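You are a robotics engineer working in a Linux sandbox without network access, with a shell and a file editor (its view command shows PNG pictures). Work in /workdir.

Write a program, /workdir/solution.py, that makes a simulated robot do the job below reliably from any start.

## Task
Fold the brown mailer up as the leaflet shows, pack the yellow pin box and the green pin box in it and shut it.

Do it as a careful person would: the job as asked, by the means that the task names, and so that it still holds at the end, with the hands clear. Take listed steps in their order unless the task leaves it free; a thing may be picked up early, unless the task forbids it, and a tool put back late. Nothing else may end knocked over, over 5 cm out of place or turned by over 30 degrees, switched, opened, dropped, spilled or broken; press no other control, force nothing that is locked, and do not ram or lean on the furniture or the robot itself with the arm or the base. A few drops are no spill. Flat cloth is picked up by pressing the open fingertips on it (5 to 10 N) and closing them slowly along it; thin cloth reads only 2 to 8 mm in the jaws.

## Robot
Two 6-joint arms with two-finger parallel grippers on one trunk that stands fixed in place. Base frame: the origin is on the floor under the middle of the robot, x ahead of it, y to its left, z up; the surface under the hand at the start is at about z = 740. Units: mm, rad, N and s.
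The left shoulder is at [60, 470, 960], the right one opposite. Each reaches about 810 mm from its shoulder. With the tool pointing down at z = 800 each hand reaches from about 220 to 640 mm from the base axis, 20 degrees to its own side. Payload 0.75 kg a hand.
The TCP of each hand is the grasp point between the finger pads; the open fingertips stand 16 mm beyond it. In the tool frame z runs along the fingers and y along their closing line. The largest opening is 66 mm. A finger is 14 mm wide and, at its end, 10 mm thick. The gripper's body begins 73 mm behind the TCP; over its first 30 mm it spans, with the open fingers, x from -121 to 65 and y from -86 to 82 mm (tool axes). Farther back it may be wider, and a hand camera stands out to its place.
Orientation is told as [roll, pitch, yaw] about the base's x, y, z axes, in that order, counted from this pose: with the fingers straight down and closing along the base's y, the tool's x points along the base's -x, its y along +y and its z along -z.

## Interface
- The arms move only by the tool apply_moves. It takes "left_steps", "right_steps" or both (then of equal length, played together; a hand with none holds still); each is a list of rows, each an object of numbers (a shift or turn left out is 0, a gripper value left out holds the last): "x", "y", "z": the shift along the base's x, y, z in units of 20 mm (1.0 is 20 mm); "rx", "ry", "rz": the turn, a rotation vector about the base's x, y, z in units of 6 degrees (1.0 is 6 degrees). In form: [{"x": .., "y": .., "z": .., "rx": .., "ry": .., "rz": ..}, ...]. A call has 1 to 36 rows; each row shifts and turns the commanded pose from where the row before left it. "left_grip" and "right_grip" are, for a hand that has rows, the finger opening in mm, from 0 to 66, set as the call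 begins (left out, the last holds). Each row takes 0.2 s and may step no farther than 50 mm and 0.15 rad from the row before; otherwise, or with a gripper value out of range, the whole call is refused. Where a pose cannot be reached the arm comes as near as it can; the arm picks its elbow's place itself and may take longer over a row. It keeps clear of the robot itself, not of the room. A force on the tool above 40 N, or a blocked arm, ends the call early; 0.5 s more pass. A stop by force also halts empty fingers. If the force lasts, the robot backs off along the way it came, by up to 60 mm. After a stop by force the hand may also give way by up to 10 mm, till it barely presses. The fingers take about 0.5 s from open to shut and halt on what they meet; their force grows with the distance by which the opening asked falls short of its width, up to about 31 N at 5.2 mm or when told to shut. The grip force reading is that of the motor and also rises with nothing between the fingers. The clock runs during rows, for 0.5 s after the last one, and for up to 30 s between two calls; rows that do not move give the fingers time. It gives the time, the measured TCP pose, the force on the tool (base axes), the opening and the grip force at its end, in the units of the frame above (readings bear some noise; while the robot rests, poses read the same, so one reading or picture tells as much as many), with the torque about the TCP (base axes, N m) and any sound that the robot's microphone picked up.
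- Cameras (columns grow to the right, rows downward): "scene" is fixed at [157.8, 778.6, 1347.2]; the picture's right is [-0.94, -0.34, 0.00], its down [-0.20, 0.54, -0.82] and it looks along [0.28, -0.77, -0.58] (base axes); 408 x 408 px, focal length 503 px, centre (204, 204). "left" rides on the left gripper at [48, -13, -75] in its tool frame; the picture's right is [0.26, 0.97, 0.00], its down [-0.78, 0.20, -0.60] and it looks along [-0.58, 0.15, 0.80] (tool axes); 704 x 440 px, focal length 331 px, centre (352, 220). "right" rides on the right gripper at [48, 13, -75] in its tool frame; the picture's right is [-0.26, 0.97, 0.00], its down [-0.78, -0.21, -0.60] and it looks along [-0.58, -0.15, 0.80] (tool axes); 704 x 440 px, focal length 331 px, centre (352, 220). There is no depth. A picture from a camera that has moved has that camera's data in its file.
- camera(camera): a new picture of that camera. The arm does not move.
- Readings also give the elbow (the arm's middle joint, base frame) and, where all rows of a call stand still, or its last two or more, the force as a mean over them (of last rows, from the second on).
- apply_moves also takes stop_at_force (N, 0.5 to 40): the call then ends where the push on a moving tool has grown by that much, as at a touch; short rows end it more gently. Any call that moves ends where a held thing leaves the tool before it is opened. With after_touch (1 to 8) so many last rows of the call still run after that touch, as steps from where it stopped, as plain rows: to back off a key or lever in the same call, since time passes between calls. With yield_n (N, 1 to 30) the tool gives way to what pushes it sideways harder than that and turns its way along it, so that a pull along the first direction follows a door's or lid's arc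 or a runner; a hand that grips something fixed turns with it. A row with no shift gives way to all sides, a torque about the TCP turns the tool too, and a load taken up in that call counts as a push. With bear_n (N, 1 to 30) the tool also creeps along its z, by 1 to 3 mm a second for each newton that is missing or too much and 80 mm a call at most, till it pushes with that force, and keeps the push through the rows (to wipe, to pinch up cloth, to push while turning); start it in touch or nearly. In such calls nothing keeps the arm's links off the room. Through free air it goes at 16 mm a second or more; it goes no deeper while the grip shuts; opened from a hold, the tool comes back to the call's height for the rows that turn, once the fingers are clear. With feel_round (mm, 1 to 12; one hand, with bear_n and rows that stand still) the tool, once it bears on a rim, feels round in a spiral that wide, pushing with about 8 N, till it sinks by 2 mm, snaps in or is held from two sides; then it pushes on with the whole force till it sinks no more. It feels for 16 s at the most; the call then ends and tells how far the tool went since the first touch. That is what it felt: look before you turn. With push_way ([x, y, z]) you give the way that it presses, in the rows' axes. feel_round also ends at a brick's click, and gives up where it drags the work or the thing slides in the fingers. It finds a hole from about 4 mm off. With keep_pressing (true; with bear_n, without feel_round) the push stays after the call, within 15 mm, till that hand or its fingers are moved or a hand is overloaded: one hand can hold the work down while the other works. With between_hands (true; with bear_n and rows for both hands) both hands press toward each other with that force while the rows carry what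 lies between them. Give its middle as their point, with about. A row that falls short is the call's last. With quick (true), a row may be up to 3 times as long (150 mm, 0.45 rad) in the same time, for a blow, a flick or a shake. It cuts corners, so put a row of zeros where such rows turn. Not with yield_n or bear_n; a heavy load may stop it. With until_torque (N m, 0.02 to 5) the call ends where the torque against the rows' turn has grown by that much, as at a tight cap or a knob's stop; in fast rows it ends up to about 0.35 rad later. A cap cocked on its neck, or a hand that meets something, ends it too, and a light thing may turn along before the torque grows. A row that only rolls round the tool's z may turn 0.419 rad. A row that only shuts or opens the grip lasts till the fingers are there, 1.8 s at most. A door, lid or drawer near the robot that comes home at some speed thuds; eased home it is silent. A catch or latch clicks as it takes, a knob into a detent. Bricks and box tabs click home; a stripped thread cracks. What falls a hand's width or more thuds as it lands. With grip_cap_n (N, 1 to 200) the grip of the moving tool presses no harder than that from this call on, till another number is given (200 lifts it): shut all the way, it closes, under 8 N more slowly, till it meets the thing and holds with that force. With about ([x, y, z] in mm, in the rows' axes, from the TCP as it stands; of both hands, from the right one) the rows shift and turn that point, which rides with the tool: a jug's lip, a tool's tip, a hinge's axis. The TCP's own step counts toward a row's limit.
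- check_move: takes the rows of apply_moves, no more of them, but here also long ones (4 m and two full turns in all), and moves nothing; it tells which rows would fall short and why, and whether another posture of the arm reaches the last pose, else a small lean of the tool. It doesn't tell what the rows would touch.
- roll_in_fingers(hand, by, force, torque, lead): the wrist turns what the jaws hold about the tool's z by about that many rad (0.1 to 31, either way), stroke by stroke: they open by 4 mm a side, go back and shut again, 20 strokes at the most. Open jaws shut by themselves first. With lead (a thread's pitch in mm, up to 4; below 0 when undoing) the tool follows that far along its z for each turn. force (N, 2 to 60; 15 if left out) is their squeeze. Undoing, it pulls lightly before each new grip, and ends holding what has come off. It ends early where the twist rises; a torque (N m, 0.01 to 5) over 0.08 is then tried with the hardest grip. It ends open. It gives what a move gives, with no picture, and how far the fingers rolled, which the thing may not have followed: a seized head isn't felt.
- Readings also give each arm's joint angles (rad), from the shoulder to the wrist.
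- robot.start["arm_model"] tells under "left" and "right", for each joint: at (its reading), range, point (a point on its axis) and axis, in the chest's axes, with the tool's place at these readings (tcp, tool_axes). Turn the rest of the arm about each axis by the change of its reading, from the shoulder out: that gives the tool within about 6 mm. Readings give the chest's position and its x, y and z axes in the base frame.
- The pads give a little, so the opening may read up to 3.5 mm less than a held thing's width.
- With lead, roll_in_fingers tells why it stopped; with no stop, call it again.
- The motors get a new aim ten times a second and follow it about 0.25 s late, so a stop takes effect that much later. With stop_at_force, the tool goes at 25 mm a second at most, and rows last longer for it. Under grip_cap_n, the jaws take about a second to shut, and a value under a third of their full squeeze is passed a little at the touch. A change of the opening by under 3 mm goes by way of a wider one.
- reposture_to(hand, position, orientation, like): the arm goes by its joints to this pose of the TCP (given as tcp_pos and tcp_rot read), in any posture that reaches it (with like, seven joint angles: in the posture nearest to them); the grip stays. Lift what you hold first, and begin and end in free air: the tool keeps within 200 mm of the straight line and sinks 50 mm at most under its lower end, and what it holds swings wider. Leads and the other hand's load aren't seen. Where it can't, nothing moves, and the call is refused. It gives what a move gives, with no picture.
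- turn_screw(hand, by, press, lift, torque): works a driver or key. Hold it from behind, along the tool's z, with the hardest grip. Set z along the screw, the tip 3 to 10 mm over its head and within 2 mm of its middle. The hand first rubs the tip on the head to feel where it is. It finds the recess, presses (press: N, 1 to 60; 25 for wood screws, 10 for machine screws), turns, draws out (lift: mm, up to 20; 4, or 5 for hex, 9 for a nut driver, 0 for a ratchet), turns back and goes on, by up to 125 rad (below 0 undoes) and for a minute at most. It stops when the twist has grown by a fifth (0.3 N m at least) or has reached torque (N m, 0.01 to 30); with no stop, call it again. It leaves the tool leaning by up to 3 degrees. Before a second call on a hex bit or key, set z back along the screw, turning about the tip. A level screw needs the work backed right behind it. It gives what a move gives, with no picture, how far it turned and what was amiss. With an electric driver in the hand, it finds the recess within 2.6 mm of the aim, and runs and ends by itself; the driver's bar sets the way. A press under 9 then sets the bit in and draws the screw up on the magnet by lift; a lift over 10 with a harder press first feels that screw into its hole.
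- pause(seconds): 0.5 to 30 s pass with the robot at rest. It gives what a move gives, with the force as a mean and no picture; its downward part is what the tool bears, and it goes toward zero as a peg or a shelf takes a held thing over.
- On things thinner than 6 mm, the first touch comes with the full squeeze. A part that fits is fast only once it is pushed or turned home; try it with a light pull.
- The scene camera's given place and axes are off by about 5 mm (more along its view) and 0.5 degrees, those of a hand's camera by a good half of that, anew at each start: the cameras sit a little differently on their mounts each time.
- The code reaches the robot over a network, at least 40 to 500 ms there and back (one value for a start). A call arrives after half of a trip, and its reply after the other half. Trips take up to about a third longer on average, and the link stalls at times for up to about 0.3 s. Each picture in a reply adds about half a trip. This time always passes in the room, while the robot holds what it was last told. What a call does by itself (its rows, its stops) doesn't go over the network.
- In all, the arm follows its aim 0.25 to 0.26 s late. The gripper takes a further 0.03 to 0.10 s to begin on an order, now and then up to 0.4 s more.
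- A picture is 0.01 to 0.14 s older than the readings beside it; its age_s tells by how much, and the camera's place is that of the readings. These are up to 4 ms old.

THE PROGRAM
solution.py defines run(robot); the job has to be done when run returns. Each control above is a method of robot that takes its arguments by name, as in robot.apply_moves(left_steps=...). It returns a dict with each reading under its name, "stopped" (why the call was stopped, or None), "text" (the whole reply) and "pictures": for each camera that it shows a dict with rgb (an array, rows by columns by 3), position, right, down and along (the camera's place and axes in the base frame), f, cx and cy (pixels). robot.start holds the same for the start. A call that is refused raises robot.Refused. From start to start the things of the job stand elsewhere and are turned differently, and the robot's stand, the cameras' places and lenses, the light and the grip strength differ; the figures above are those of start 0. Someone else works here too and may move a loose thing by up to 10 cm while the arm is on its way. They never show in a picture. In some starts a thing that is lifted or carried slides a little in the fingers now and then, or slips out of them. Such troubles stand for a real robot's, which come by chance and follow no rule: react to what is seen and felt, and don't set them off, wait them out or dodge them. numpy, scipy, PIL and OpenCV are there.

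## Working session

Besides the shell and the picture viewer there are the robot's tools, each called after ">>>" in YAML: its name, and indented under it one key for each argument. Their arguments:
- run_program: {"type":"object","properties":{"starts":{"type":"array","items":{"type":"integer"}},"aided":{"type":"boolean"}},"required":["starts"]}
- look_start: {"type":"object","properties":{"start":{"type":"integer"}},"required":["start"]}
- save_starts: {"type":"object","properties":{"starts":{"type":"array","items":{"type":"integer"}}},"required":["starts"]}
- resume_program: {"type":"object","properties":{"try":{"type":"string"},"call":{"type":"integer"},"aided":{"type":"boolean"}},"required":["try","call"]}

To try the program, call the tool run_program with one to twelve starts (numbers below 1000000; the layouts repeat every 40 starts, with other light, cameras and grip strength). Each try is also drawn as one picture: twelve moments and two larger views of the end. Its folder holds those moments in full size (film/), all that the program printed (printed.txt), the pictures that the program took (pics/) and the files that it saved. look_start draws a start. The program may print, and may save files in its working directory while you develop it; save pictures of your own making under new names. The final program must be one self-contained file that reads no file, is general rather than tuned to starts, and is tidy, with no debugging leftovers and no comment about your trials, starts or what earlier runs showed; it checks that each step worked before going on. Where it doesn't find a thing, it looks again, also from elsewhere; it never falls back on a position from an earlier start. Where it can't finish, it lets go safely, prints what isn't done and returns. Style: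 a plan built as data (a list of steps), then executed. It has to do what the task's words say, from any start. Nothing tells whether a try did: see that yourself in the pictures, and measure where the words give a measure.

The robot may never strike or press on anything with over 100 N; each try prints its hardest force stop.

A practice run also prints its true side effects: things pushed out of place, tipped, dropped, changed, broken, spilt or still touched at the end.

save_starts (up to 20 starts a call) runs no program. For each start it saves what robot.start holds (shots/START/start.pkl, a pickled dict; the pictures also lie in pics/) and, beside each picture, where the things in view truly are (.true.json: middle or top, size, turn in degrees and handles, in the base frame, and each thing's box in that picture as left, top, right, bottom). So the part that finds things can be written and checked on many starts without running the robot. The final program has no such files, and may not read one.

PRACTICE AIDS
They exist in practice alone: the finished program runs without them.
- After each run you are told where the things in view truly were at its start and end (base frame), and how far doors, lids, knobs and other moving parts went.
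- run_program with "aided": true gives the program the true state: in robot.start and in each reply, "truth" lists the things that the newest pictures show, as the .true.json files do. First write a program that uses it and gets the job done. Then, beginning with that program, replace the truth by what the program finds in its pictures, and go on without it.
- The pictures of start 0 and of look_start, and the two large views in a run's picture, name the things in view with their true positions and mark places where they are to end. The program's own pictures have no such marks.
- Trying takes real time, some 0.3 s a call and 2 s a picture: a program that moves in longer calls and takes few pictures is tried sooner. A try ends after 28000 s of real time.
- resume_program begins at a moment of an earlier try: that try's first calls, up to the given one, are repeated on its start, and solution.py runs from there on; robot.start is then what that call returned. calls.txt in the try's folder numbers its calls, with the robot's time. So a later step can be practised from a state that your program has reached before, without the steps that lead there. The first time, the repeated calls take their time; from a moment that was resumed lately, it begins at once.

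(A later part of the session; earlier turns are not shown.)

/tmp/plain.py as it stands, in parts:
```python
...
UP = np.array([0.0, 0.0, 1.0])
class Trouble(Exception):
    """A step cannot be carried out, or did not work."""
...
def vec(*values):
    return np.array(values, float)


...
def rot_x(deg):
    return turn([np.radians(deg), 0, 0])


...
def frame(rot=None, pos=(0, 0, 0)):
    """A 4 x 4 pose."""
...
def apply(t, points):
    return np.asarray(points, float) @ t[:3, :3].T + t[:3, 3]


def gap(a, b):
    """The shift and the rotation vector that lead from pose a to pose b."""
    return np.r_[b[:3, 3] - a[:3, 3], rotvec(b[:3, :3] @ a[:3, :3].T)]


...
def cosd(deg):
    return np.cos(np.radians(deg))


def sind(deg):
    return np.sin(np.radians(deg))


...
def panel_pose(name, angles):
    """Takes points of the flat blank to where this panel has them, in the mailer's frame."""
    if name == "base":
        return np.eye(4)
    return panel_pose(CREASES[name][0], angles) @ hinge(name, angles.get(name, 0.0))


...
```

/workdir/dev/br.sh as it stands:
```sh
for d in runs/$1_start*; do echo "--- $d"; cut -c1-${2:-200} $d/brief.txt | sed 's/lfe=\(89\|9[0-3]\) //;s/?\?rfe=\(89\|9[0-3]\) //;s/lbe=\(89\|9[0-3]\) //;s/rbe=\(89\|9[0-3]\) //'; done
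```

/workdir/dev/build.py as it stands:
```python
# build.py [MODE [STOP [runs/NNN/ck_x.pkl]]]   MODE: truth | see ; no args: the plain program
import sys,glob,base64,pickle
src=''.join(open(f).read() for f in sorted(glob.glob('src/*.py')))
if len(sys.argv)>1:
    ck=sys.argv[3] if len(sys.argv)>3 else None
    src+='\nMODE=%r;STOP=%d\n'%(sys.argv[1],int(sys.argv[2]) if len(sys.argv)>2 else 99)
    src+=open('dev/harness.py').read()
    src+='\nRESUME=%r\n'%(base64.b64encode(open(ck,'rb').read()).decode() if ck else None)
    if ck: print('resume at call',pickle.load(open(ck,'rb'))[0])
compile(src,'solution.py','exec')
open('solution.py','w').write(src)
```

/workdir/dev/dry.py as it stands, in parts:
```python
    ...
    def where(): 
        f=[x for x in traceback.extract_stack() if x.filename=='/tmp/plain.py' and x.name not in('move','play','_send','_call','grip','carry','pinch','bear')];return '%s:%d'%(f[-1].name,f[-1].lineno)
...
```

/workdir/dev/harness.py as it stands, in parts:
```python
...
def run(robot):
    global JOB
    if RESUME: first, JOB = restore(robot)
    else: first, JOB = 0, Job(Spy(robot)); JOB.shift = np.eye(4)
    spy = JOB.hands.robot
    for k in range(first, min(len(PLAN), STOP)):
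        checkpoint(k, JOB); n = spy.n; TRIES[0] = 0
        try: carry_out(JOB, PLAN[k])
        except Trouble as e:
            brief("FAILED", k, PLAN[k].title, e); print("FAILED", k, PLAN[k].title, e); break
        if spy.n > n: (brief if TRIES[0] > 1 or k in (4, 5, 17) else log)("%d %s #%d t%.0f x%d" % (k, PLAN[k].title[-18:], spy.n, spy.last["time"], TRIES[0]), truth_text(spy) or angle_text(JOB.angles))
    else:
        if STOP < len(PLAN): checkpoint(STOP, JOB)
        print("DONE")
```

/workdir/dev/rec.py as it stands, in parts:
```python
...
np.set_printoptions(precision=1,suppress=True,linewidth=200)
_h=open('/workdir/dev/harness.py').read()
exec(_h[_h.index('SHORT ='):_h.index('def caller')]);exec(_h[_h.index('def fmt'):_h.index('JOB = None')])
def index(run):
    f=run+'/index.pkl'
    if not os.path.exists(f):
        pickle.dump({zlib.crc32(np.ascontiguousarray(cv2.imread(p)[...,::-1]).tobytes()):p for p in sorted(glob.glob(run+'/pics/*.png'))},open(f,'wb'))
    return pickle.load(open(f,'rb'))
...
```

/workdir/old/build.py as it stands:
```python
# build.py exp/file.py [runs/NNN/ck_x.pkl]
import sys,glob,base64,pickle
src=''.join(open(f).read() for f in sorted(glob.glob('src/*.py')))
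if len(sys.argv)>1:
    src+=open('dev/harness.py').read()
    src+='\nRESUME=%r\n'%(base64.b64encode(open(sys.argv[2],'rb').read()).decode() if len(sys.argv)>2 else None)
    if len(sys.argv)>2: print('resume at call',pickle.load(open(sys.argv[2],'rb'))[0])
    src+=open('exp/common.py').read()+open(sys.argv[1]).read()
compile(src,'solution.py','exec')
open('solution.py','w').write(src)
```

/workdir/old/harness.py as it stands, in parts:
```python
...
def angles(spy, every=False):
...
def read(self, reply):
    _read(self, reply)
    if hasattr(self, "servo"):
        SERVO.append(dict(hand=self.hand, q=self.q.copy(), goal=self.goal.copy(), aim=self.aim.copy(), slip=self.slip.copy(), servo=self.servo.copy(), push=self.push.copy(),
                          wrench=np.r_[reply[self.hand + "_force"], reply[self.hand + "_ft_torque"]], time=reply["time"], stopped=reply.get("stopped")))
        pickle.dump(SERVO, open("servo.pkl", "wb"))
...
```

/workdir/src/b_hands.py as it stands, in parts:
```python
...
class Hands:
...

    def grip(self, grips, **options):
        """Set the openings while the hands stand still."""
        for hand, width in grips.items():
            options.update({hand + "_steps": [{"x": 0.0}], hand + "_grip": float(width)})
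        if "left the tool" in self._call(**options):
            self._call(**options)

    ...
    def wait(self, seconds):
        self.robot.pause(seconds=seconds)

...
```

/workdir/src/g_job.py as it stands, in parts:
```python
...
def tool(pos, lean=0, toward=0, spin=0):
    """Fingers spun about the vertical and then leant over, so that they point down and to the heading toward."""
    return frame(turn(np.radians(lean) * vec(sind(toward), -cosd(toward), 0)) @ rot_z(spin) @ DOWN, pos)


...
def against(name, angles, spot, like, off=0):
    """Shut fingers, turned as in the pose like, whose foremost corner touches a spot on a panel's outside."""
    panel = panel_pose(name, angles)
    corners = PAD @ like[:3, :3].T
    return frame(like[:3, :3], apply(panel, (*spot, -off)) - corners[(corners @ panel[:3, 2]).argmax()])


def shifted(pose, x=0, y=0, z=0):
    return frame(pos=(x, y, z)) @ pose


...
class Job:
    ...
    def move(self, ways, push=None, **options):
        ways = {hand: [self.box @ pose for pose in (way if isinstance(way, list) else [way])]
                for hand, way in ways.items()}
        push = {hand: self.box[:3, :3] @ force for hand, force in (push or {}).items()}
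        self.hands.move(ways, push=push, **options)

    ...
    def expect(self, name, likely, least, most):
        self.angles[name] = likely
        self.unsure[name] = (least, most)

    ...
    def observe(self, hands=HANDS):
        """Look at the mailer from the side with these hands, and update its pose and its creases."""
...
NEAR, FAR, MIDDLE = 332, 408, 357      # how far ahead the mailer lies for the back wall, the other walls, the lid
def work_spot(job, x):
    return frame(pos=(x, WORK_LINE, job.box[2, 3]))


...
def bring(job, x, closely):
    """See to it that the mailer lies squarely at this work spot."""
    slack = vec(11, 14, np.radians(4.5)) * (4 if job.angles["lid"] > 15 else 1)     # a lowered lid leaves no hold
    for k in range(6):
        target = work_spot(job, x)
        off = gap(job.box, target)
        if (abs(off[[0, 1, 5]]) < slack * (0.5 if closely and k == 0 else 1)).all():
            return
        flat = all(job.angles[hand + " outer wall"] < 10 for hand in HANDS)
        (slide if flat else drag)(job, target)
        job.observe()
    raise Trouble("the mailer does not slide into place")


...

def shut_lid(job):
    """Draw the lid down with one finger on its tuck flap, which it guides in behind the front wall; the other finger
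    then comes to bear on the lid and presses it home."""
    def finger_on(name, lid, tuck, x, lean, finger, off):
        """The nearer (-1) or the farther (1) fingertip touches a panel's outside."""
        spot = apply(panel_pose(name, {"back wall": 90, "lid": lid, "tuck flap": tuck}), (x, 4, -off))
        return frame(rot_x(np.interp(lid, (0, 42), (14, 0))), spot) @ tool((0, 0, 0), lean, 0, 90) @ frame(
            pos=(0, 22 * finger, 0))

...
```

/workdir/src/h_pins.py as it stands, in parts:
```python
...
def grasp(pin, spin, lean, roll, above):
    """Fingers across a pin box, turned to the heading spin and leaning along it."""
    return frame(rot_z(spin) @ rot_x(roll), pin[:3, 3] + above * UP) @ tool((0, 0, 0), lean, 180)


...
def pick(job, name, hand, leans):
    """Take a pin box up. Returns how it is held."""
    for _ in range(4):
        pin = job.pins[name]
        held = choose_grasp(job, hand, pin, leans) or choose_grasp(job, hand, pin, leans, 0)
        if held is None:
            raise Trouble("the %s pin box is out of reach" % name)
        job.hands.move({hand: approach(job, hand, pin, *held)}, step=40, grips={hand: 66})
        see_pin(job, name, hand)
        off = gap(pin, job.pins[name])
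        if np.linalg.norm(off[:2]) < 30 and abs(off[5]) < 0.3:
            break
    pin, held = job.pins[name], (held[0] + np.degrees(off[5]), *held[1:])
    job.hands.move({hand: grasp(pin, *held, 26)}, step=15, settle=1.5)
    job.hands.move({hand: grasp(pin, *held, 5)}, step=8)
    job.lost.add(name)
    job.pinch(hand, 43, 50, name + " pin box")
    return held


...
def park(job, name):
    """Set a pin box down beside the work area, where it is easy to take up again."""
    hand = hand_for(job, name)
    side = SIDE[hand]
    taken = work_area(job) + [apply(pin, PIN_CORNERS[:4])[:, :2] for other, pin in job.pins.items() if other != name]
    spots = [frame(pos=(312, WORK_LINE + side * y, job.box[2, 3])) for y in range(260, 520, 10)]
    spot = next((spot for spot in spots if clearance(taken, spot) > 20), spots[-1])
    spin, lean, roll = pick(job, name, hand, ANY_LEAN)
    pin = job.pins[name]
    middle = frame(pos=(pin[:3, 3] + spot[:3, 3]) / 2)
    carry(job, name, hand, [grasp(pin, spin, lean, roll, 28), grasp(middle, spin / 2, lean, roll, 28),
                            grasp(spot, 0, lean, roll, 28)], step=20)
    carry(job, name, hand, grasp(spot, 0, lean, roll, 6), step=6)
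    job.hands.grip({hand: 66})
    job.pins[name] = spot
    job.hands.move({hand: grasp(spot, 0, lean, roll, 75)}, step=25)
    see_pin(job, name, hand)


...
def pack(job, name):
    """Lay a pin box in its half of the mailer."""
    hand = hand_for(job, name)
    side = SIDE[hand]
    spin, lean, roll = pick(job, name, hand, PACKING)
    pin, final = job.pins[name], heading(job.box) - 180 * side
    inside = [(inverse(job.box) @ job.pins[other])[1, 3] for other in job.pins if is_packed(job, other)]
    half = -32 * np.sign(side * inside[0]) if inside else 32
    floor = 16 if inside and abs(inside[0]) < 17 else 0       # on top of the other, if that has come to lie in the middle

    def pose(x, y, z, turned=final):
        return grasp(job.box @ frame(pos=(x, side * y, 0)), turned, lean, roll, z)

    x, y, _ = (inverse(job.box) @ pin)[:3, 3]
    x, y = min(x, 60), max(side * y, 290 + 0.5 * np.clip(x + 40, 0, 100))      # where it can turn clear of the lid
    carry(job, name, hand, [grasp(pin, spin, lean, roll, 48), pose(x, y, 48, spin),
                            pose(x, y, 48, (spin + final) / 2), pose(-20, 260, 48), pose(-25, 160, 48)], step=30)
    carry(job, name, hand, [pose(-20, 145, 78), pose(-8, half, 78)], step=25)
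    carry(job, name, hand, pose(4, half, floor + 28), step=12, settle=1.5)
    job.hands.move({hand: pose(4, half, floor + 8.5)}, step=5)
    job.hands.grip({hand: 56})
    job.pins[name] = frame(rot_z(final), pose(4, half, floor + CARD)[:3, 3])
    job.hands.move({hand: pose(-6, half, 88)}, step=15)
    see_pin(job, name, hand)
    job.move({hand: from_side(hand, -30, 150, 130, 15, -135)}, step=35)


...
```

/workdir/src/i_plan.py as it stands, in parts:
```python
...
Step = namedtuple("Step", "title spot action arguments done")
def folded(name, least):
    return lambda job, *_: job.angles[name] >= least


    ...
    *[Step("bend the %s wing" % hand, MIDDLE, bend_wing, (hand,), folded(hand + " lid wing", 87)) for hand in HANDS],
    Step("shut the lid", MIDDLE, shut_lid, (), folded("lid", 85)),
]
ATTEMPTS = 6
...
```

```bash
cd /workdir && python - <<'E'
p='src/g_job.py';s=open(p).read()
i=s.index('def shut_lid(job):')
s=s[:i]+'''def tuck_lid_in(job):
    """Straddle the lid's edge and draw it down. The nearer finger guides the tuck flap in behind the front wall."""
    def finger_on(name, angles, x, lean, finger, off=0):
        """The nearer (-1) or the farther (1) fingertip touches a panel's outside."""
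        spot = apply(panel_pose(name, {"back wall": 90, **angles}), (x, 4, -off))
        tilt = rot_x(np.interp(angles["lid"], (10, 50), (18, 0)))
        return frame(tilt, spot) @ tool((0, 0, 0), lean, 0, 90) @ frame(pos=(0, 20 * finger, 0))

    def on_tuck(lid, tuck, off=0, wall=90):
        x, lean = np.interp(lid, (5, 25), (228, 235)), np.interp(lid, (10, 65), (-4, 17))
        return finger_on("tuck flap", {"back wall": wall, "lid": lid, "tuck flap": tuck}, x, lean, -1, off)

    def on_lid(lid, off=0):
        return finger_on("lid", {"lid": lid}, 170, np.interp(lid, (70, 86), (15, -2)), 1, off)

    def backstop(off, y=15):
        return against("back wall", {"back wall": 90}, (95.5, y), tool((0, 0, 0), 60, -108, -108), off)

    def follow_backstop():
        job.box = job.box @ frame(pos=((job.where("left") - backstop(0))[0, 3], 0, 0))

    wall, lid, tuck = (job.angles[name] for name in ("back wall", "lid", "tuck flap"))
    over = on_tuck(lid, tuck, 15, wall)
    job.move({"right": [tool((-20, -150, 200), 15, 45, 90), shifted(over, z=15), over]}, step=35, grips={"right": 40},
             settle=2)
    job.expect("lid", 86, -10, 95)
    job.expect("tuck flap", 92, 30, 110)
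    way = [on_tuck(lid, tuck, 0, wall), on_tuck(lid + 2, 100, 0, wall + 1)]
    job.move({"right": way + [on_tuck(angle, 102) for angle in (15, 27, 38) if angle > lid + 5]}, step=7)
    if np.linalg.norm(gap(job.arms["right"].pose, job.arms["right"].goal_pose)[:3]) > 12:
        raise Trouble("the lid does not follow the fingers")
    job.move({"left": [shifted(backstop(20, 170), z=30), backstop(12)]}, step=30, grips={"left": 0})
    job.move({"left": backstop(-3)}, step=3)
    follow_backstop()
    for lid, tuck in ((45, 118), (52, 118), (60, 118), (69, 114)):
        push = vec(-cosd(lid + tuck), 0, -sind(lid + tuck)) * 4.5
        job.move({"right": on_tuck(lid, tuck), "left": backstop(0)}, step=3,
                 push={"right": push, "left": vec(-push[0], 0, 0)})
        follow_backstop()
    job.move({"right": [on_lid(angle) for angle in (72, 79, 87)]}, step=3, push={"right": -5 * UP})
    job.move({"right": on_lid(86, 50), "left": [backstop(8), backstop(25, 170)]}, step=12)


def press_lid_home(job):
    """Press on the lid's front edge until the fingertips rest on the front wall as well."""
    def pose(z):
        return tool((-45, -4, z), 0, 0, 90)

    job.move({"right": [tool((-30, -130, 130), 15, 45, 90), pose(95), pose(78)]}, step=30, grips={"right": 0}, settle=1.5)
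    job.expect("lid", 90, 50, 95)
    job.move({"right": pose(55)}, step=3, push={"right": -7 * UP})
    job.hands.wait(3)
    job.move({"right": pose(105)}, step=12)
    job.observe()
    if job.angles["back wall"] + job.angles["lid"] < 177:
        raise Trouble("the lid stands open")
'''
s=s.replace('''    slack = vec(11, 14, np.radians(4.5)) * (4 if job.angles["lid"] > 15 else 1)     # a lowered lid leaves no hold
    for k in range(6):
        target = work_spot(job, x)
        off = gap(job.box, target)
        if (abs(off[[0, 1, 5]]) < slack * (0.5 if closely and k == 0 else 1)).all():
            return''','''    for k in range(6):
        target = work_spot(job, x)
        slack = vec(11, 14, np.radians(4.5)) * (0.5 if closely and k == 0 else 1)
        if (abs(gap(job.box, target)[[0, 1, 5]]) < slack).all() or job.angles["lid"] > 25:     # that leaves no hold
            return''')
open(p,'w').write(s)
p='src/i_plan.py';s=open(p).read()
s=s.replace('''    Step("shut the lid", MIDDLE, shut_lid, (), folded("lid", 85)),
''','''    Step("tuck the lid in", MIDDLE, tuck_lid_in, (), folded("lid", 74)),
    Step("press the lid home", MIDDLE, press_lid_home, (), None),
''')
open(p,'w').write(s)
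p='src/b_hands.py';s=open(p).read()
s=s.replace('''    def grip(self, grips, **options):''','''    def ease(self, hand):
        """Rise a little for as long as the hand bears hard on something."""
        for _ in range(3):
            if self.reply[hand + "_force"][2] > 14:
                self.move({hand: frame(pos=1.5 * UP) @ self.arms[hand].pose}, step=2)

    def grip(self, grips, **options):''')
open(p,'w').write(s)
p='src/h_pins.py';s=open(p).read()
s=s.replace('''grasp(pin, *held, 5)}, step=8)
''','''grasp(pin, *held, 5)}, step=8)
    job.hands.ease(hand)
''').replace('''grasp(spot, 0, lean, roll, 6), step=6)
''','''grasp(spot, 0, lean, roll, 6), step=6)
    job.hands.ease(hand)
''').replace('''floor + 8.5)}, step=5)
''','''floor + 8.5)}, step=5)
    job.hands.ease(hand)
''')
open(p,'w').write(s)
p='dev/harness.py';s=open(p).read()
s=s.replace("k in (4, 5, 17)","k in (17, 18)")
open(p,'w').write(s)
E
python dev/dry.py -c 38 | grep -v "hold_\|fold_\|slide\|crease"; for o in 11,14,4.5 -11,14,4.5 11,-14,-4.5 -30,0,0; do echo "== $o"; OFF=$o python dev/dry.py -c 38 | grep  "^38\|lid"; done
```

```text
38 ok t613 n276 parky[312. 270.] parkg[ 312. -280.] 
WARN drag:1035 {'l:F': -4}
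WARN bend_tuck:1384 {'r:rw': -4}
WARN let_front_go:1093 {'l:lw': -1}
WARN tuck_lid_in:1443 {'l:B': -4}
WARN tuck_lid_in:1447 {'l:B': -3}
WARN tuck_lid_in:1451 {'l:B': -1}
WARN press_lid_home:1461 {'r:F': -4}
== 11,14,4.5
38 ok t589 n261 parky[312. 270.] parkg[ 312. -280.] 
== -11,14,4.5
38 ok t589 n261 parky[312. 270.] parkg[ 312. -280.] 
== 11,-14,-4.5
38 ok t591 n261 parky[312. 270.] parkg[ 312. -280.] 
WARN tuck_lid_in:1442 {'l j1': -7}
WARN tuck_lid_in:1443 {'l j1': -6}
WARN tuck_lid_in:1447 {'l j1': -2}
WARN tuck_lid_in:1451 {'l j1': -4}
== -30,0,0
38 ok t591 n262 parky[312. 270.] parkg[ 312. -280.] 
```

```bash
cd /workdir && python dev/build.py see
```

```text
(no output)
```

>>> run_program:
  starts: [40,41,44,46,47,48]
  aided: true

```text
start 40: the program ran to its end; ended at 817 s after 469 calls; force stops 0; side effects: none; picture: runs/064_start40/film.png
truly, at the start (base frame, mm): brown mailer middle [300.0, 71.0, 741.0], turned -81.0 degrees; yellow pin box middle [385.0, 315.0, 748.0], turned -108.0 degrees; brown mailer inside top [304.0, 72.0, 743.0], turned -81.0 degrees; green pin box middle [259.0, -239.0, 748.0], turned -54.0 degrees; brown mailer right wall top middle [322.0, -79.0, 741.0], turned to -0.0 degrees (shut 90.0, open 0.0); brown mailer right inner wall middle [327.0, -109.0, 741.0], turned to -0.0 degrees (shut 90.0, open 0.0); brown mailer right outer wall middle [318.0, -49.0, 741.0], turned to -0.0 degrees (shut 90.0, open 0.0); brown mailer right back ear middle [393.0, -29.0, 741.0], turned to 0.0 degrees (shut 90.0, open 0.0); brown mailer right front ear middle [240.0, -52.0, 741.0], turned to -0.0 degrees (shut 90.0, open 0.0); brown mailer right lid wing middle [470.0, -6.0, 741.0], turned to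 0.0 degrees (shut 90.0, open 0.0); brown mailer back wall middle [378.0, 83.0, 741.0], turned to -0.0 degrees (shut 90.0, open 0.0); brown mailer front wall middle [222.0, 59.0, 741.0], turned to 0.0 degrees (shut 90.0, open 0.0); brown mailer lid middle [454.0, 94.0, 741.0], turned to -0.0 degrees (shut 90.0, open 0.0); brown mailer left inner wall middle [273.0, 251.0, 741.0], turned to -0.0 degrees (shut 90.0, open 0.0); brown mailer left wall top middle [277.0, 221.0, 741.0], turned to -0.0 degrees (shut 90.0, open 0.0); brown mailer left back ear middle [360.0, 194.0, 741.0], turned to 0.0 degrees (shut 90.0, open 0.0)
truly, at the end (base frame, mm): brown mailer middle [367.0, -23.0, 741.0], turned -88.0 degrees; brown mailer right wall top middle [370.0, -113.0, 797.0], turned to 78.8 degrees (shut 90.0, open 0.0); brown mailer left wall top middle [364.0, 67.0, 797.0], turned to 79.5 degrees (shut 90.0, open 0.0); brown mailer right outer wall middle [370.0, -117.0, 769.0], turned to 89.6 degrees (shut 90.0, open 0.0); brown mailer right inner wall middle [369.0, -110.0, 771.0], turned to 100.3 degrees (shut 90.0, open 0.0); brown mailer left outer wall middle [364.0, 70.0, 769.0], turned to 89.6 degrees (shut 90.0, open 0.0); brown mailer left inner wall middle [364.0, 63.0, 771.0], turned to 99.6 degrees (shut 90.0, open 0.0); brown mailer lid middle [367.0, -23.0, 795.0], turned to 90.1 degrees (shut 90.0, open 0.0); brown mailer tuck flap middle [318.0, -25.0, 770.0], turned to 89.4 degrees (shut 90.0, open 0.0); brown mailer front wall middle [315.0, -25.0, 769.0], turned to 89.0 degrees (shut 90.0, open 0.0); brown mailer back wall middle [418.0, -22.0, 769.0], turned to 91.4 degrees (shut 90.0, open 0.0); leaflet middle [710.0, 118.0, 873.0], turned -88.0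 degrees
truly, parts that move: brown mailer right wall top turns from 90 (shut) to 0 (open) degrees: -0 at the start, -0.3 to 99.2 on the way, 78.8 at the end; brown mailer right inner wall turns from 90 (shut) to 0 (open) degrees: -0 at the start, -0.2 to 118.5 on the way, 100.3 at the end; brown mailer right outer wall turns from 90 (shut) to 0 (open) degrees: -0 at the start, -2 to 90.5 on the way, 89.6 at the end; brown mailer right back ear turns from 90 (shut) to 0 (open) degrees: 0 at the start, -38.5 to 172 on the way, 89.5 at the end; brown mailer right front ear turns from 90 (shut) to 0 (open) degrees: -0 at the start, -25.1 to 172 on the way, 89.4 at the end; brown mailer right lid wing turns from 90 (shut) to 0 (open) degrees: 0 at the start, -32.2 to 172 on the way, 99.7 at the end; brown mailer back wall turns from 90 (shut) to 0 (open) degrees: -0 at the start, -0 to 150.4 on the way, 91.4 at the end; brown mailer front wall turns from 90 (shut) to 0 (open) degrees: 0 at the start, 0 to 146.4 on the way, 89 at the end
DONE

start 41: the program ran to its end; ended at 678 s after 391 calls; force stops 0; side effects: none; picture: runs/064_start41/film.png
truly, at the start (base frame, mm): brown mailer middle [317.0, -20.0, 741.0], turned -116.0 degrees; yellow pin box middle [271.0, 232.0, 748.0], turned 172.0 degrees; brown mailer inside top [321.0, -22.0, 743.0], turned -116.0 degrees; green pin box middle [450.0, -363.0, 748.0], turned 158.0 degrees; brown mailer left outer wall middle [370.0, 89.0, 741.0], turned to -0.0 degrees (shut 90.0, open 0.0); brown mailer left front ear middle [296.0, 115.0, 741.0], turned to -0.0 degrees (shut 90.0, open 0.0); brown mailer left wall top middle [383.0, 117.0, 741.0], turned to -0.0 degrees (shut 90.0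, open 0.0); brown mailer left inner wall middle [396.0, 144.0, 741.0], turned to -0.0 degrees (shut 90.0, open 0.0); brown mailer left back ear middle [436.0, 47.0, 741.0], turned to 0.0 degrees (shut 90.0, open 0.0); brown mailer front wall middle [246.0, 14.0, 741.0], turned to 0.0 degrees (shut 90.0, open 0.0); brown mailer back wall middle [388.0, -54.0, 741.0], turned to -0.0 degrees (shut 90.0, open 0.0); brown mailer right lid wing middle [414.0, -180.0, 741.0], turned to 0.0 degrees (shut 90.0, open 0.0); brown mailer right back ear middle [338.0, -155.0, 741.0], turned to 0.0 degrees (shut 90.0, open 0.0); brown mailer left lid wing middle [503.0, 3.0, 741.0], turned to 0.0 degrees (shut 90.0, open 0.0); brown mailer right wall top middle [251.0, -157.0, 741.0], turned to -0.0 degrees (shut 90.0, open 0.0); brown mailer right outer wall middle [264.0, -129.0, 741.0], turned to -0.0 degrees (shut 90.0, open 0.0)
truly, at the end (base frame, mm): brown mailer middle [352.0, -17.0, 741.0], turned -88.0 degrees; brown mailer left wall top middle [350.0, 73.0, 797.0], turned to 79.5 degrees (shut 90.0, open 0.0); brown mailer right wall top middle [355.0, -108.0, 797.0], turned to 80.3 degrees (shut 90.0, open 0.0); brown mailer left outer wall middle [350.0, 76.0, 769.0], turned to 89.6 degrees (shut 90.0, open 0.0); brown mailer right outer wall middle [355.0, -111.0, 769.0], turned to 89.6 degrees (shut 90.0, open 0.0); brown mailer left inner wall middle [350.0, 69.0, 771.0], turned to 99.6 degrees (shut 90.0, open 0.0); brown mailer right inner wall middle [355.0, -104.0, 771.0], turned to 98.9 degrees (shut 90.0, open 0.0); brown mailer lid middle [353.0, -17.0, 794.0], turned to 91.3 degrees (shut 90.0, open 0.0); brown mailer front wall middle [301.0, -19.0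, 769.0], turned to 89.0 degrees (shut 90.0, open 0.0); brown mailer back wall middle [403.0, -16.0, 769.0], turned to 91.4 degrees (shut 90.0, open 0.0); leaflet middle [710.0, -19.0, 873.0], turned -89.0 degrees
truly, parts that move: brown mailer left outer wall turns from 90 (shut) to 0 (open) degrees: -0 at the start, -0.1 to 90.5 on the way, 89.6 at the end; brown mailer left front ear turns from 90 (shut) to 0 (open) degrees: -0 at the start, -39.2 to 172 on the way, 89.4 at the end; brown mailer left wall top turns from 90 (shut) to 0 (open) degrees: -0 at the start, -0 to 98.7 on the way, 79.5 at the end; brown mailer left inner wall turns from 90 (shut) to 0 (open) degrees: -0 at the start, -0 to 113.4 on the way, 99.6 at the end; brown mailer left back ear turns from 90 (shut) to 0 (open) degrees: 0 at the start, -41.4 to 172 on the way, 89.5 at the end; brown mailer front wall turns from 90 (shut) to 0 (open) degrees: 0 at the start, 0 to 144.7 on the way, 89 at the end; brown mailer back wall turns from 90 (shut) to 0 (open) degrees: -0 at the start, -0 to 150 on the way, 91.4 at the end; brown mailer right lid wing turns from 90 (shut) to 0 (open) degrees: 0 at the start, -32.8 to 172 on the way, 100.4 at the end
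DONE

start 44: the program ran to its end; ended at 682 s after 413 calls; force stops 0; side effects: none; picture: runs/064_start44/film.png
truly, at the start (base frame, mm): brown mailer middle [374.0, -205.0, 741.0], turned -68.0 degrees; yellow pin box middle [328.0, 149.0, 748.0], turned -120.0 degrees; brown mailer inside top [378.0, -203.0, 743.0], turned -68.0 degrees; green pin box middle [532.0, -420.0, 748.0], turned -52.0 degrees; brown mailer right front ear middle [345.0, -338.0, 741.0], turned to -0.0 degrees (shut 90.0, open 0.0); brown mailer right wall top middle [432.0, -346.0, 741.0], turned to -0.0 degrees (shut 90.0, open 0.0); brown mailer right outer wall middle [420.0, -317.0, 741.0], turned to -0.0 degrees (shut 90.0, open 0.0); brown mailer left inner wall middle [305.0, -37.0, 741.0], turned to -0.0 degrees (shut 90.0, open 0.0); brown mailer right inner wall middle [443.0, -373.0, 741.0], turned to -0.0 degrees (shut 90.0, open 0.0); brown mailer left wall top middle [317.0, -64.0, 741.0], turned to -0.0 degrees (shut 90.0, open 0.0); brown mailer left back ear middle [403.0, -72.0, 741.0], turned to 0.0 degrees (shut 90.0, open 0.0); brown mailer left outer wall middle [328.0, -93.0, 741.0], turned to -0.0 degrees (shut 90.0, open 0.0); brown mailer front wall middle [301.0, -235.0, 741.0], turned to 0.0 degrees (shut 90.0, open 0.0); brown mailer left lid wing middle [481.0, -51.0, 741.0], turned to 0.0 degrees (shut 90.0, open 0.0); brown mailer right back ear middle [489.0, -280.0, 741.0], turned to 0.0 degrees (shut 90.0, open 0.0); brown mailer left front ear middle [260.0, -130.0, 741.0], turned to -0.0 degrees (shut 90.0, open 0.0)
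truly, at the end (base frame, mm): brown mailer middle [341.0, -11.0, 741.0], turned -87.0 degrees; brown mailer right wall top middle [346.0, -101.0, 797.0], turned to 79.4 degrees (shut 90.0, open 0.0); brown mailer left wall top middle [335.0, 79.0, 797.0], turned to 80.0 degrees (shut 90.0, open 0.0); brown mailer right outer wall middle [346.0, -104.0, 769.0], turned to 89.6 degrees (shut 90.0, open 0.0); brown mailer left outer wall middle [335.0, 83.0, 769.0], turned to 89.6 degrees (shut 90.0, open 0.0); brown mailer right inner wall middle [346.0, -97.0, 771.0], turned to 99.8 degrees (shut 90.0, open 0.0); brown mailer left inner wall middle [336.0, 76.0, 771.0], turned to 99.1 degrees (shut 90.0, open 0.0); brown mailer left lid wing middle [336.0, 68.0, 776.0], turned to 99.6 degrees (shut 90.0, open 0.0); brown mailer lid middle [341.0, -11.0, 795.0], turned to 89.8 degrees (shut 90.0, open 0.0); brown mailer tuck flap middle [292.0, -13.0, 770.0], turned to 89.8 degrees (shut 90.0, open 0.0); brown mailer front wall middle [289.0, -14.0, 769.0], turned to 89.0 degrees (shut 90.0, open 0.0); brown mailer back wall middle [391.0, -8.0, 769.0], turned to 91.4 degrees (shut 90.0, open 0.0); leaflet middle [745.0, -134.0, 873.0], turned -85.0 degrees
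truly, parts that move: brown mailer right front ear turns from 90 (shut) to 0 (open) degrees: -0 at the start, -38.6 to 172 on the way, 89.4 at the end; brown mailer right wall top turns from 90 (shut) to 0 (open) degrees: -0 at the start, -0 to 98.8 on the way, 79.4 at the end; brown mailer right outer wall turns from 90 (shut) to 0 (open) degrees: -0 at the start, -0.1 to 90.5 on the way, 89.6 at the end; brown mailer left inner wall turns from 90 (shut) to 0 (open) degrees: -0 at the start, -0 to 114 on the way, 99.1 at the end; brown mailer right inner wall turns from 90 (shut) to 0 (open) degrees: -0 at the start, -0 to 113.7 on the way, 99.8 at the end; brown mailer left wall top turns from 90 (shut) to 0 (open) degrees: -0 at the start, -0.3 to 99.1 on the way, 80 at the end; brown mailer left back ear turns from 90 (shut) to 0 (open) degrees: 0 at the start, -33.5 to 172 on the way, 89.5 at the end; brown mailer left outer wall turns from 90 (shut) to 0 (open) degrees: -0 at the start, -0.1 to 90.6 on the way, 89.6 at the end
DONE

start 46: the program ran to its end; ended at 806 s after 391 calls; force stops 0; side effects: none; picture: runs/064_start46/film.png
truly, at the start (base frame, mm): brown mailer middle [356.0, 46.0, 741.0], turned -62.0 degrees; yellow pin box middle [253.0, 390.0, 748.0], turned 169.0 degrees; brown mailer inside top [360.0, 48.0, 743.0], turned -62.0 degrees; green pin box middle [404.0, -328.0, 748.0], turned 39.0 degrees; brown mailer right front ear middle [341.0, -90.0, 741.0], turned to -0.0 degrees (shut 90.0, open 0.0); brown mailer right wall top middle [428.0, -88.0, 741.0], turned to -0.0 degrees (shut 90.0, open 0.0); brown mailer right outer wall middle [414.0, -61.0, 741.0], turned to -0.0 degrees (shut 90.0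, open 0.0); brown mailer right inner wall middle [442.0, -115.0, 741.0], turned to -0.0 degrees (shut 90.0, open 0.0); brown mailer front wall middle [287.0, 8.0, 741.0], turned to 0.0 degrees (shut 90.0, open 0.0); brown mailer left back ear middle [372.0, 181.0, 741.0], turned to 0.0 degrees (shut 90.0, open 0.0); brown mailer left wall top middle [285.0, 179.0, 741.0], turned to -0.0 degrees (shut 90.0, open 0.0); brown mailer left inner wall middle [271.0, 206.0, 741.0], turned to -0.0 degrees (shut 90.0, open 0.0); brown mailer left outer wall middle [299.0, 152.0, 741.0], turned to -0.0 degrees (shut 90.0, open 0.0); brown mailer left lid wing middle [447.0, 210.0, 741.0], turned to 0.0 degrees (shut 90.0, open 0.0); brown mailer right back ear middle [478.0, -17.0, 741.0], turned to 0.0 degrees (shut 90.0, open 0.0); brown mailer back wall middle [426.0, 83.0, 741.0], turned to -0.0 degrees (shut 90.0, open 0.0)
truly, at the end (base frame, mm): brown mailer middle [348.0, -20.0, 741.0], turned -86.0 degrees; brown mailer right wall top middle [354.0, -110.0, 797.0], turned to 79.5 degrees (shut 90.0, open 0.0); brown mailer left wall top middle [342.0, 70.0, 797.0], turned to 79.8 degrees (shut 90.0, open 0.0); brown mailer right outer wall middle [354.0, -113.0, 769.0], turned to 89.6 degrees (shut 90.0, open 0.0); brown mailer left outer wall middle [342.0, 74.0, 769.0], turned to 89.6 degrees (shut 90.0, open 0.0); brown mailer right inner wall middle [354.0, -106.0, 771.0], turned to 99.6 degrees (shut 90.0, open 0.0); brown mailer left inner wall middle [342.0, 67.0, 771.0], turned to 99.4 degrees (shut 90.0, open 0.0); brown mailer lid middle [348.0, -20.0, 795.0], turned to 90.1 degrees (shut 90.0, open 0.0); brown mailer tuck flap middle [299.0, -23.0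, 770.0], turned to 89.5 degrees (shut 90.0, open 0.0); brown mailer front wall middle [296.0, -23.0, 769.0], turned to 89.0 degrees (shut 90.0, open 0.0); brown mailer back wall middle [399.0, -16.0, 769.0], turned to 91.4 degrees (shut 90.0, open 0.0); leaflet middle [705.0, 150.0, 873.0], turned -91.0 degrees
truly, parts that move: brown mailer right front ear turns from 90 (shut) to 0 (open) degrees: -0 at the start, -27.9 to 172 on the way, 89.5 at the end; brown mailer right wall top turns from 90 (shut) to 0 (open) degrees: -0 at the start, -0 to 98.6 on the way, 79.5 at the end; brown mailer right outer wall turns from 90 (shut) to 0 (open) degrees: -0 at the start, -0.1 to 90.6 on the way, 89.6 at the end; brown mailer right inner wall turns from 90 (shut) to 0 (open) degrees: -0 at the start, -0 to 114.4 on the way, 99.6 at the end; brown mailer front wall turns from 90 (shut) to 0 (open) degrees: 0 at the start, 0 to 146.5 on the way, 89 at the end; brown mailer left back ear turns from 90 (shut) to 0 (open) degrees: 0 at the start, -42.2 to 172 on the way, 89.5 at the end; brown mailer left wall top turns from 90 (shut) to 0 (open) degrees: -0 at the start, -0.2 to 99.4 on the way, 79.8 at the end; brown mailer left inner wall turns from 90 (shut) to 0 (open) degrees: -0 at the start, -0 to 113.6 on the way, 99.4 at the end
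DONE

start 47: the program ran to its end; ended at 712 s after 376 calls; force stops 0; side effects: none; picture: runs/064_start47/film.png
truly, at the start (base frame, mm): brown mailer middle [337.0, 56.0, 741.0], turned -102.0 degrees; yellow pin box middle [333.0, 425.0, 748.0], turned 28.0 degrees; brown mailer inside top [341.0, 55.0, 743.0], turned -102.0 degrees; green pin box middle [318.0, -219.0, 748.0], turned -9.0 degrees; brown mailer left inner wall middle [375.0, 234.0, 741.0], turned to -0.0 degrees (shut 90.0, open 0.0); brown mailer left wall top middle [369.0, 205.0, 741.0], turned to -0.0 degrees (shut 90.0, open 0.0); brown mailer left outer wall middle [363.0, 174.0, 741.0], turned to -0.0 degrees (shut 90.0, open 0.0); brown mailer left back ear middle [437.0, 150.0, 741.0], turned to 0.0 degrees (shut 90.0, open 0.0); brown mailer left front ear middle [285.0, 182.0, 741.0], turned to -0.0 degrees (shut 90.0, open 0.0); brown mailer left lid wing middle [512.0, 123.0, 741.0], turned to 0.0 degrees (shut 90.0, open 0.0); brown mailer right wall top middle [305.0, -92.0, 741.0], turned to -0.0 degrees (shut 90.0, open 0.0); brown mailer right outer wall middle [312.0, -62.0, 741.0], turned to -0.0 degrees (shut 90.0, open 0.0); brown mailer right inner wall middle [299.0, -122.0, 741.0], turned to -0.0 degrees (shut 90.0, open 0.0); brown mailer right front ear middle [238.0, -37.0, 741.0], turned to -0.0 degrees (shut 90.0, open 0.0); brown mailer right back ear middle [389.0, -70.0, 741.0], turned to 0.0 degrees (shut 90.0, open 0.0); brown mailer back wall middle [415.0, 40.0, 741.0], turned to -0.0 degrees (shut 90.0, open 0.0)
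truly, at the end (base frame, mm): brown mailer middle [356.0, -14.0, 741.0], turned -90.0 degrees; brown mailer left wall top middle [355.0, 76.0, 797.0], turned to 80.5 degrees (shut 90.0, open 0.0); brown mailer right wall top middle [357.0, -104.0, 797.0], turned to 79.5 degrees (shut 90.0, open 0.0); brown mailer left outer wall middle [355.0, 79.0, 769.0], turned to 89.6 degrees (shut 90.0, open 0.0); brown mailer right outer wall middle [357.0, -108.0, 769.0], turned to 89.6 degrees (shut 90.0, open 0.0); brown mailer left inner wall middle [355.0, 72.0, 771.0], turned to 98.7 degrees (shut 90.0, open 0.0); brown mailer right inner wall middle [357.0, -101.0, 771.0], turned to 99.7 degrees (shut 90.0, open 0.0); brown mailer lid middle [356.0, -14.0, 794.0], turned to 91.3 degrees (shut 90.0, open 0.0); brown mailer front wall middle [304.0, -15.0, 769.0], turned to 89.0 degrees (shut 90.0, open 0.0); brown mailer back wall middle [407.0, -14.0, 769.0], turned to 91.4 degrees (shut 90.0, open 0.0); leaflet middle [701.0, 111.0, 873.0], turned -89.0 degrees
truly, parts that move: brown mailer left inner wall turns from 90 (shut) to 0 (open) degrees: -0 at the start, -0 to 114.2 on the way, 98.7 at the end; brown mailer left wall top turns from 90 (shut) to 0 (open) degrees: -0 at the start, -0 to 98.9 on the way, 80.5 at the end; brown mailer left outer wall turns from 90 (shut) to 0 (open) degrees: -0 at the start, -0.1 to 90.5 on the way, 89.6 at the end; brown mailer left back ear turns from 90 (shut) to 0 (open) degrees: 0 at the start, -35.4 to 172 on the way, 89.5 at the end; brown mailer left front ear turns from 90 (shut) to 0 (open) degrees: -0 at the start, -42.1 to 172 on the way, 89.4 at the end; brown mailer left lid wing turns from 90 (shut) to 0 (open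) degrees: 0 at the start, -36.2 to 172 on the way, 100.1 at the end; brown mailer right wall top turns from 90 (shut) to 0 (open) degrees: -0 at the start, -0 to 98.8 on the way, 79.5 at the end; brown mailer right outer wall turns from 90 (shut) to 0 (open) degrees: -0 at the start, -0.1 to 90.6 on the way, 89.6 at the end
DONE

start 48: the program ran to its end; ended at 152 s after 117 calls; force stops 0; side effects: none; picture: runs/064_start48/film.png
truly, at the start (base frame, mm): brown mailer middle [416.0, -185.0, 741.0], turned -130.0 degrees; yellow pin box middle [396.0, 114.0, 748.0], turned -3.0 degrees; brown mailer inside top [419.0, -187.0, 743.0], turned -130.0 degrees; green pin box middle [356.0, -481.0, 748.0], turned 41.0 degrees; brown mailer right inner wall middle [300.0, -324.0, 741.0], turned to -0.0 degrees (shut 90.0, open 0.0); brown mailer right wall top middle [319.0, -301.0, 741.0], turned to -0.0 degrees (shut 90.0, open 0.0); brown mailer front wall middle [356.0, -134.0, 741.0], turned to 0.0 degrees (shut 90.0, open 0.0); brown mailer right outer wall middle [339.0, -277.0, 741.0], turned to -0.0 degrees (shut 90.0, open 0.0); brown mailer left front ear middle [429.0, -49.0, 741.0], turned to -0.0 degrees (shut 90.0, open 0.0); brown mailer right back ear middle [404.0, -320.0, 741.0], turned to 0.0 degrees (shut 90.0, open 0.0); brown mailer right front ear middle [285.0, -221.0, 741.0], turned to -0.0 degrees (shut 90.0, open 0.0); brown mailer right lid wing middle [471.0, -363.0, 741.0], turned to 0.0 degrees (shut 90.0, open 0.0); brown mailer left outer wall middle [494.0, -92.0, 741.0], turned to -0.0 degrees (shut 90.0, open 0.0); brown mailer left wall top middle [514.0, -68.0, 741.0], turned to -0.0 degrees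 (shut 90.0, open 0.0); brown mailer back wall middle [477.0, -235.0, 741.0], turned to -0.0 degrees (shut 90.0, open 0.0); brown mailer left inner wall middle [533.0, -45.0, 741.0], turned to -0.0 degrees (shut 90.0, open 0.0)
truly, at the end (base frame, mm): brown mailer middle [416.0, -185.0, 741.0], turned -130.0 degrees; yellow pin box middle [396.0, 114.0, 748.0], turned -3.0 degrees; brown mailer inside top [419.0, -187.0, 743.0], turned -130.0 degrees; green pin box middle [356.0, -481.0, 748.0], turned 41.0 degrees; brown mailer left front ear middle [429.0, -49.0, 741.0], turned to -0.0 degrees (shut 90.0, open 0.0); brown mailer right front ear middle [285.0, -221.0, 741.0], turned to -0.0 degrees (shut 90.0, open 0.0); brown mailer left inner wall middle [533.0, -45.0, 741.0], turned to -0.0 degrees (shut 90.0, open 0.0); brown mailer left wall top middle [514.0, -68.0, 741.0], turned to -0.0 degrees (shut 90.0, open 0.0); brown mailer right inner wall middle [300.0, -324.0, 741.0], turned to -0.0 degrees (shut 90.0, open 0.0); brown mailer right wall top middle [319.0, -301.0, 741.0], turned to -0.0 degrees (shut 90.0, open 0.0); brown mailer left outer wall middle [494.0, -92.0, 741.0], turned to -0.0 degrees (shut 90.0, open 0.0); brown mailer right outer wall middle [339.0, -277.0, 741.0], turned to -0.0 degrees (shut 90.0, open 0.0); brown mailer front wall middle [356.0, -134.0, 741.0], turned to 0.0 degrees (shut 90.0, open 0.0)
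truly, parts that move: brown mailer right inner wall turns from 90 (shut) to 0 (open) degrees: -0 at the start, -0 to -0 on the way, -0 at the end; brown mailer right wall top turns from 90 (shut) to 0 (open) degrees: -0 at the start, -0 to -0 on the way, -0 at the end; brown mailer front wall turns from 90 (shut) to 0 (open) degrees: 0 at the start, 0 to 0 on the way, 0 at the end; brown mailer right outer wall turns from 90 (shut) to 0 (open) degrees: -0 at the start, -0 to -0 on the way, -0 at the end; brown mailer left front ear turns from 90 (shut) to 0 (open) degrees: -0 at the start, -0 to -0 on the way, -0 at the end; brown mailer right back ear turns from 90 (shut) to 0 (open) degrees: 0 at the start, 0 to 0 on the way, 0 at the end; brown mailer right front ear turns from 90 (shut) to 0 (open) degrees: -0 at the start, -0 to -0 on the way, -0 at the end; brown mailer right lid wing turns from 90 (shut) to 0 (open) degrees: 0 at the start, 0 to 0 on the way, 0 at the end
FAILED 0 find the mailer and the pin boxes the blank is not where it was seen
```

```bash
cd /workdir; bash dev/br.sh 064 | cut -c1-260
```

```text
--- runs/064_start40
#157 TROUBLE the left hand has missed the left back ear ['fold_ear:1308', 'pinch:934'] ?F=79 B=91 L=-2 ?lfe=-11 rfe=-10 lbe=-9 rbe=-19 lw=-23 rw=-2 M=(429,-23,742)/-3/0
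#165 fit err (3.0,0.3) -0.9 q0.59 F:87/79
#165 fit err (2.2,0.3) -0.7 q0.65 F:87/79
#165 fit err (4.5,-0.4) -1.3 q0.59 
#207 TROUBLE the mailer does not slide into place ['bring:1051'] ?F=79 ?B=79 ?L=-4 lfe=-10 rfe=-6 rbe=-15 lw=-14 rw=-2 M=(403,-19,742)/4/0
6 e left back ear in #236 t427 x2 ?F=78 ?B=90 ?L=-3 lfe=-10 rfe=-6 rbe=-15 lw=-14 M=(409,-21,742)/3/0
17 tuck the lid in #457 t798 x1 ?F=89 ?B=91 ?L=88 ?T=92 lo=90 lt=80 li=100 ro=90 rt=79 ri=100 lw=100 rw=100 M=(366,-24,741)/2/0
18 press the lid home #469 t816 x1 ?F=89 ?B=91 ?L=90 ?T=89 lo=90 lt=80 li=100 ro=90 rt=79 ri=100 lw=100 rw=100 M=(367,-23,741)/2/0
--- runs/064_start41
#268 TROUBLE the yellow pin box has slipped out ['pack:1594', 'carry:1538'] F=90 B=88 ?lo=90 lt=79 li=100 ro=90 rt=80 ri=99 lw=-6 M=(355,-18,741)/1/0
12 the yellow pin box #295 t514 x2 ?F=90 ?B=88 lo=90 lt=79 li=100 ro=90 rt=80 ri=99 lw=-6 M=(354,-17,741)/0/0
17 tuck the lid in #381 t662 x1 F=90 B=91 L=75 T=101 ???lo=90 lt=80 li=100 ro=90 rt=80 ?ri=99 lw=100 rw=100 M=(353,-17,741)/2/0
18 press the lid home #391 t677 x1 F=89 B=91 L=91 T=88 ???lo=90 lt=80 li=100 ro=90 rt=80 ri=99 lw=100 rw=100 M=(352,-17,741)/2/0
--- runs/064_start44
17 tuck the lid in #401 t666 x2 ?F=89 ?B=91 ?L=86 ?T=93 lo=90 lt=80 li=99 ro=90 rt=79 ri=100 lw=100 rw=99 M=(341,-10,741)/3/0
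18 press the lid home #413 t681 x1 ?F=89 ?B=91 ?L=90 ?T=90 lo=90 lt=80 li=99 ro=90 rt=79 ri=100 lw=100 rw=99 M=(341,-11,741)/3/0
--- runs/064_start46
17 tuck the lid in #381 t786 x1 ?F=90 ?B=91 L=74 T=102 lo=90 lt=80 li=99 ro=90 rt=80 ?ri=100 lw=101 rw=101 M=(348,-20,741)/4/0
18 press the lid home #391 t803 x1 ?F=89 ?B=91 L=90 ?T=90 lo=90 lt=80 li=99 ro=90 rt=80 ri=100 lw=101 rw=101 M=(348,-20,741)/4/0
--- runs/064_start47
17 tuck the lid in #365 t694 x1 ?F=90 ?B=91 ?L=77 ?T=100 lo=90 lt=80 li=99 ro=90 rt=80 ri=100 lw=100 rw=101 M=(356,-14,741)/0/0
18 press the lid home #376 t710 x1 ?F=89 ?B=91 ?L=91 ?T=88 lo=90 lt=80 li=99 ro=90 rt=80 ri=100 lw=100 rw=101 M=(356,-14,741)/0/0
--- runs/064_start48
#12 TROUBLE the blank is not where it was seen ['find_things:1684', 'survey:1884', 'survey:1666']  M=(416,-185,741)/-40/0
#33 TROUBLE the blank is not where it was seen ['find_things:1684', 'survey:1884', 'survey:1666']  M=(416,-185,741)/-40/0
#53 TROUBLE the blank is not where it was seen ['find_things:1684', 'survey:1884', 'survey:1666']  M=(416,-185,741)/-40/0
#73 TROUBLE the blank is not where it was seen ['find_things:1684', 'survey:1884', 'survey:1666']  M=(416,-185,741)/-40/0
#93 TROUBLE the blank is not where it was seen ['find_things:1684', 'survey:1884', 'survey:1666']  M=(416,-185,741)/-40/0
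#112 TROUBLE the blank is not where it was seen ['find_things:1684', 'survey:1884', 'survey:1666']  M=(416,-185,741)/-40/0
FAILED 0 find the mailer and the pin boxes the blank is not where it was seen
```

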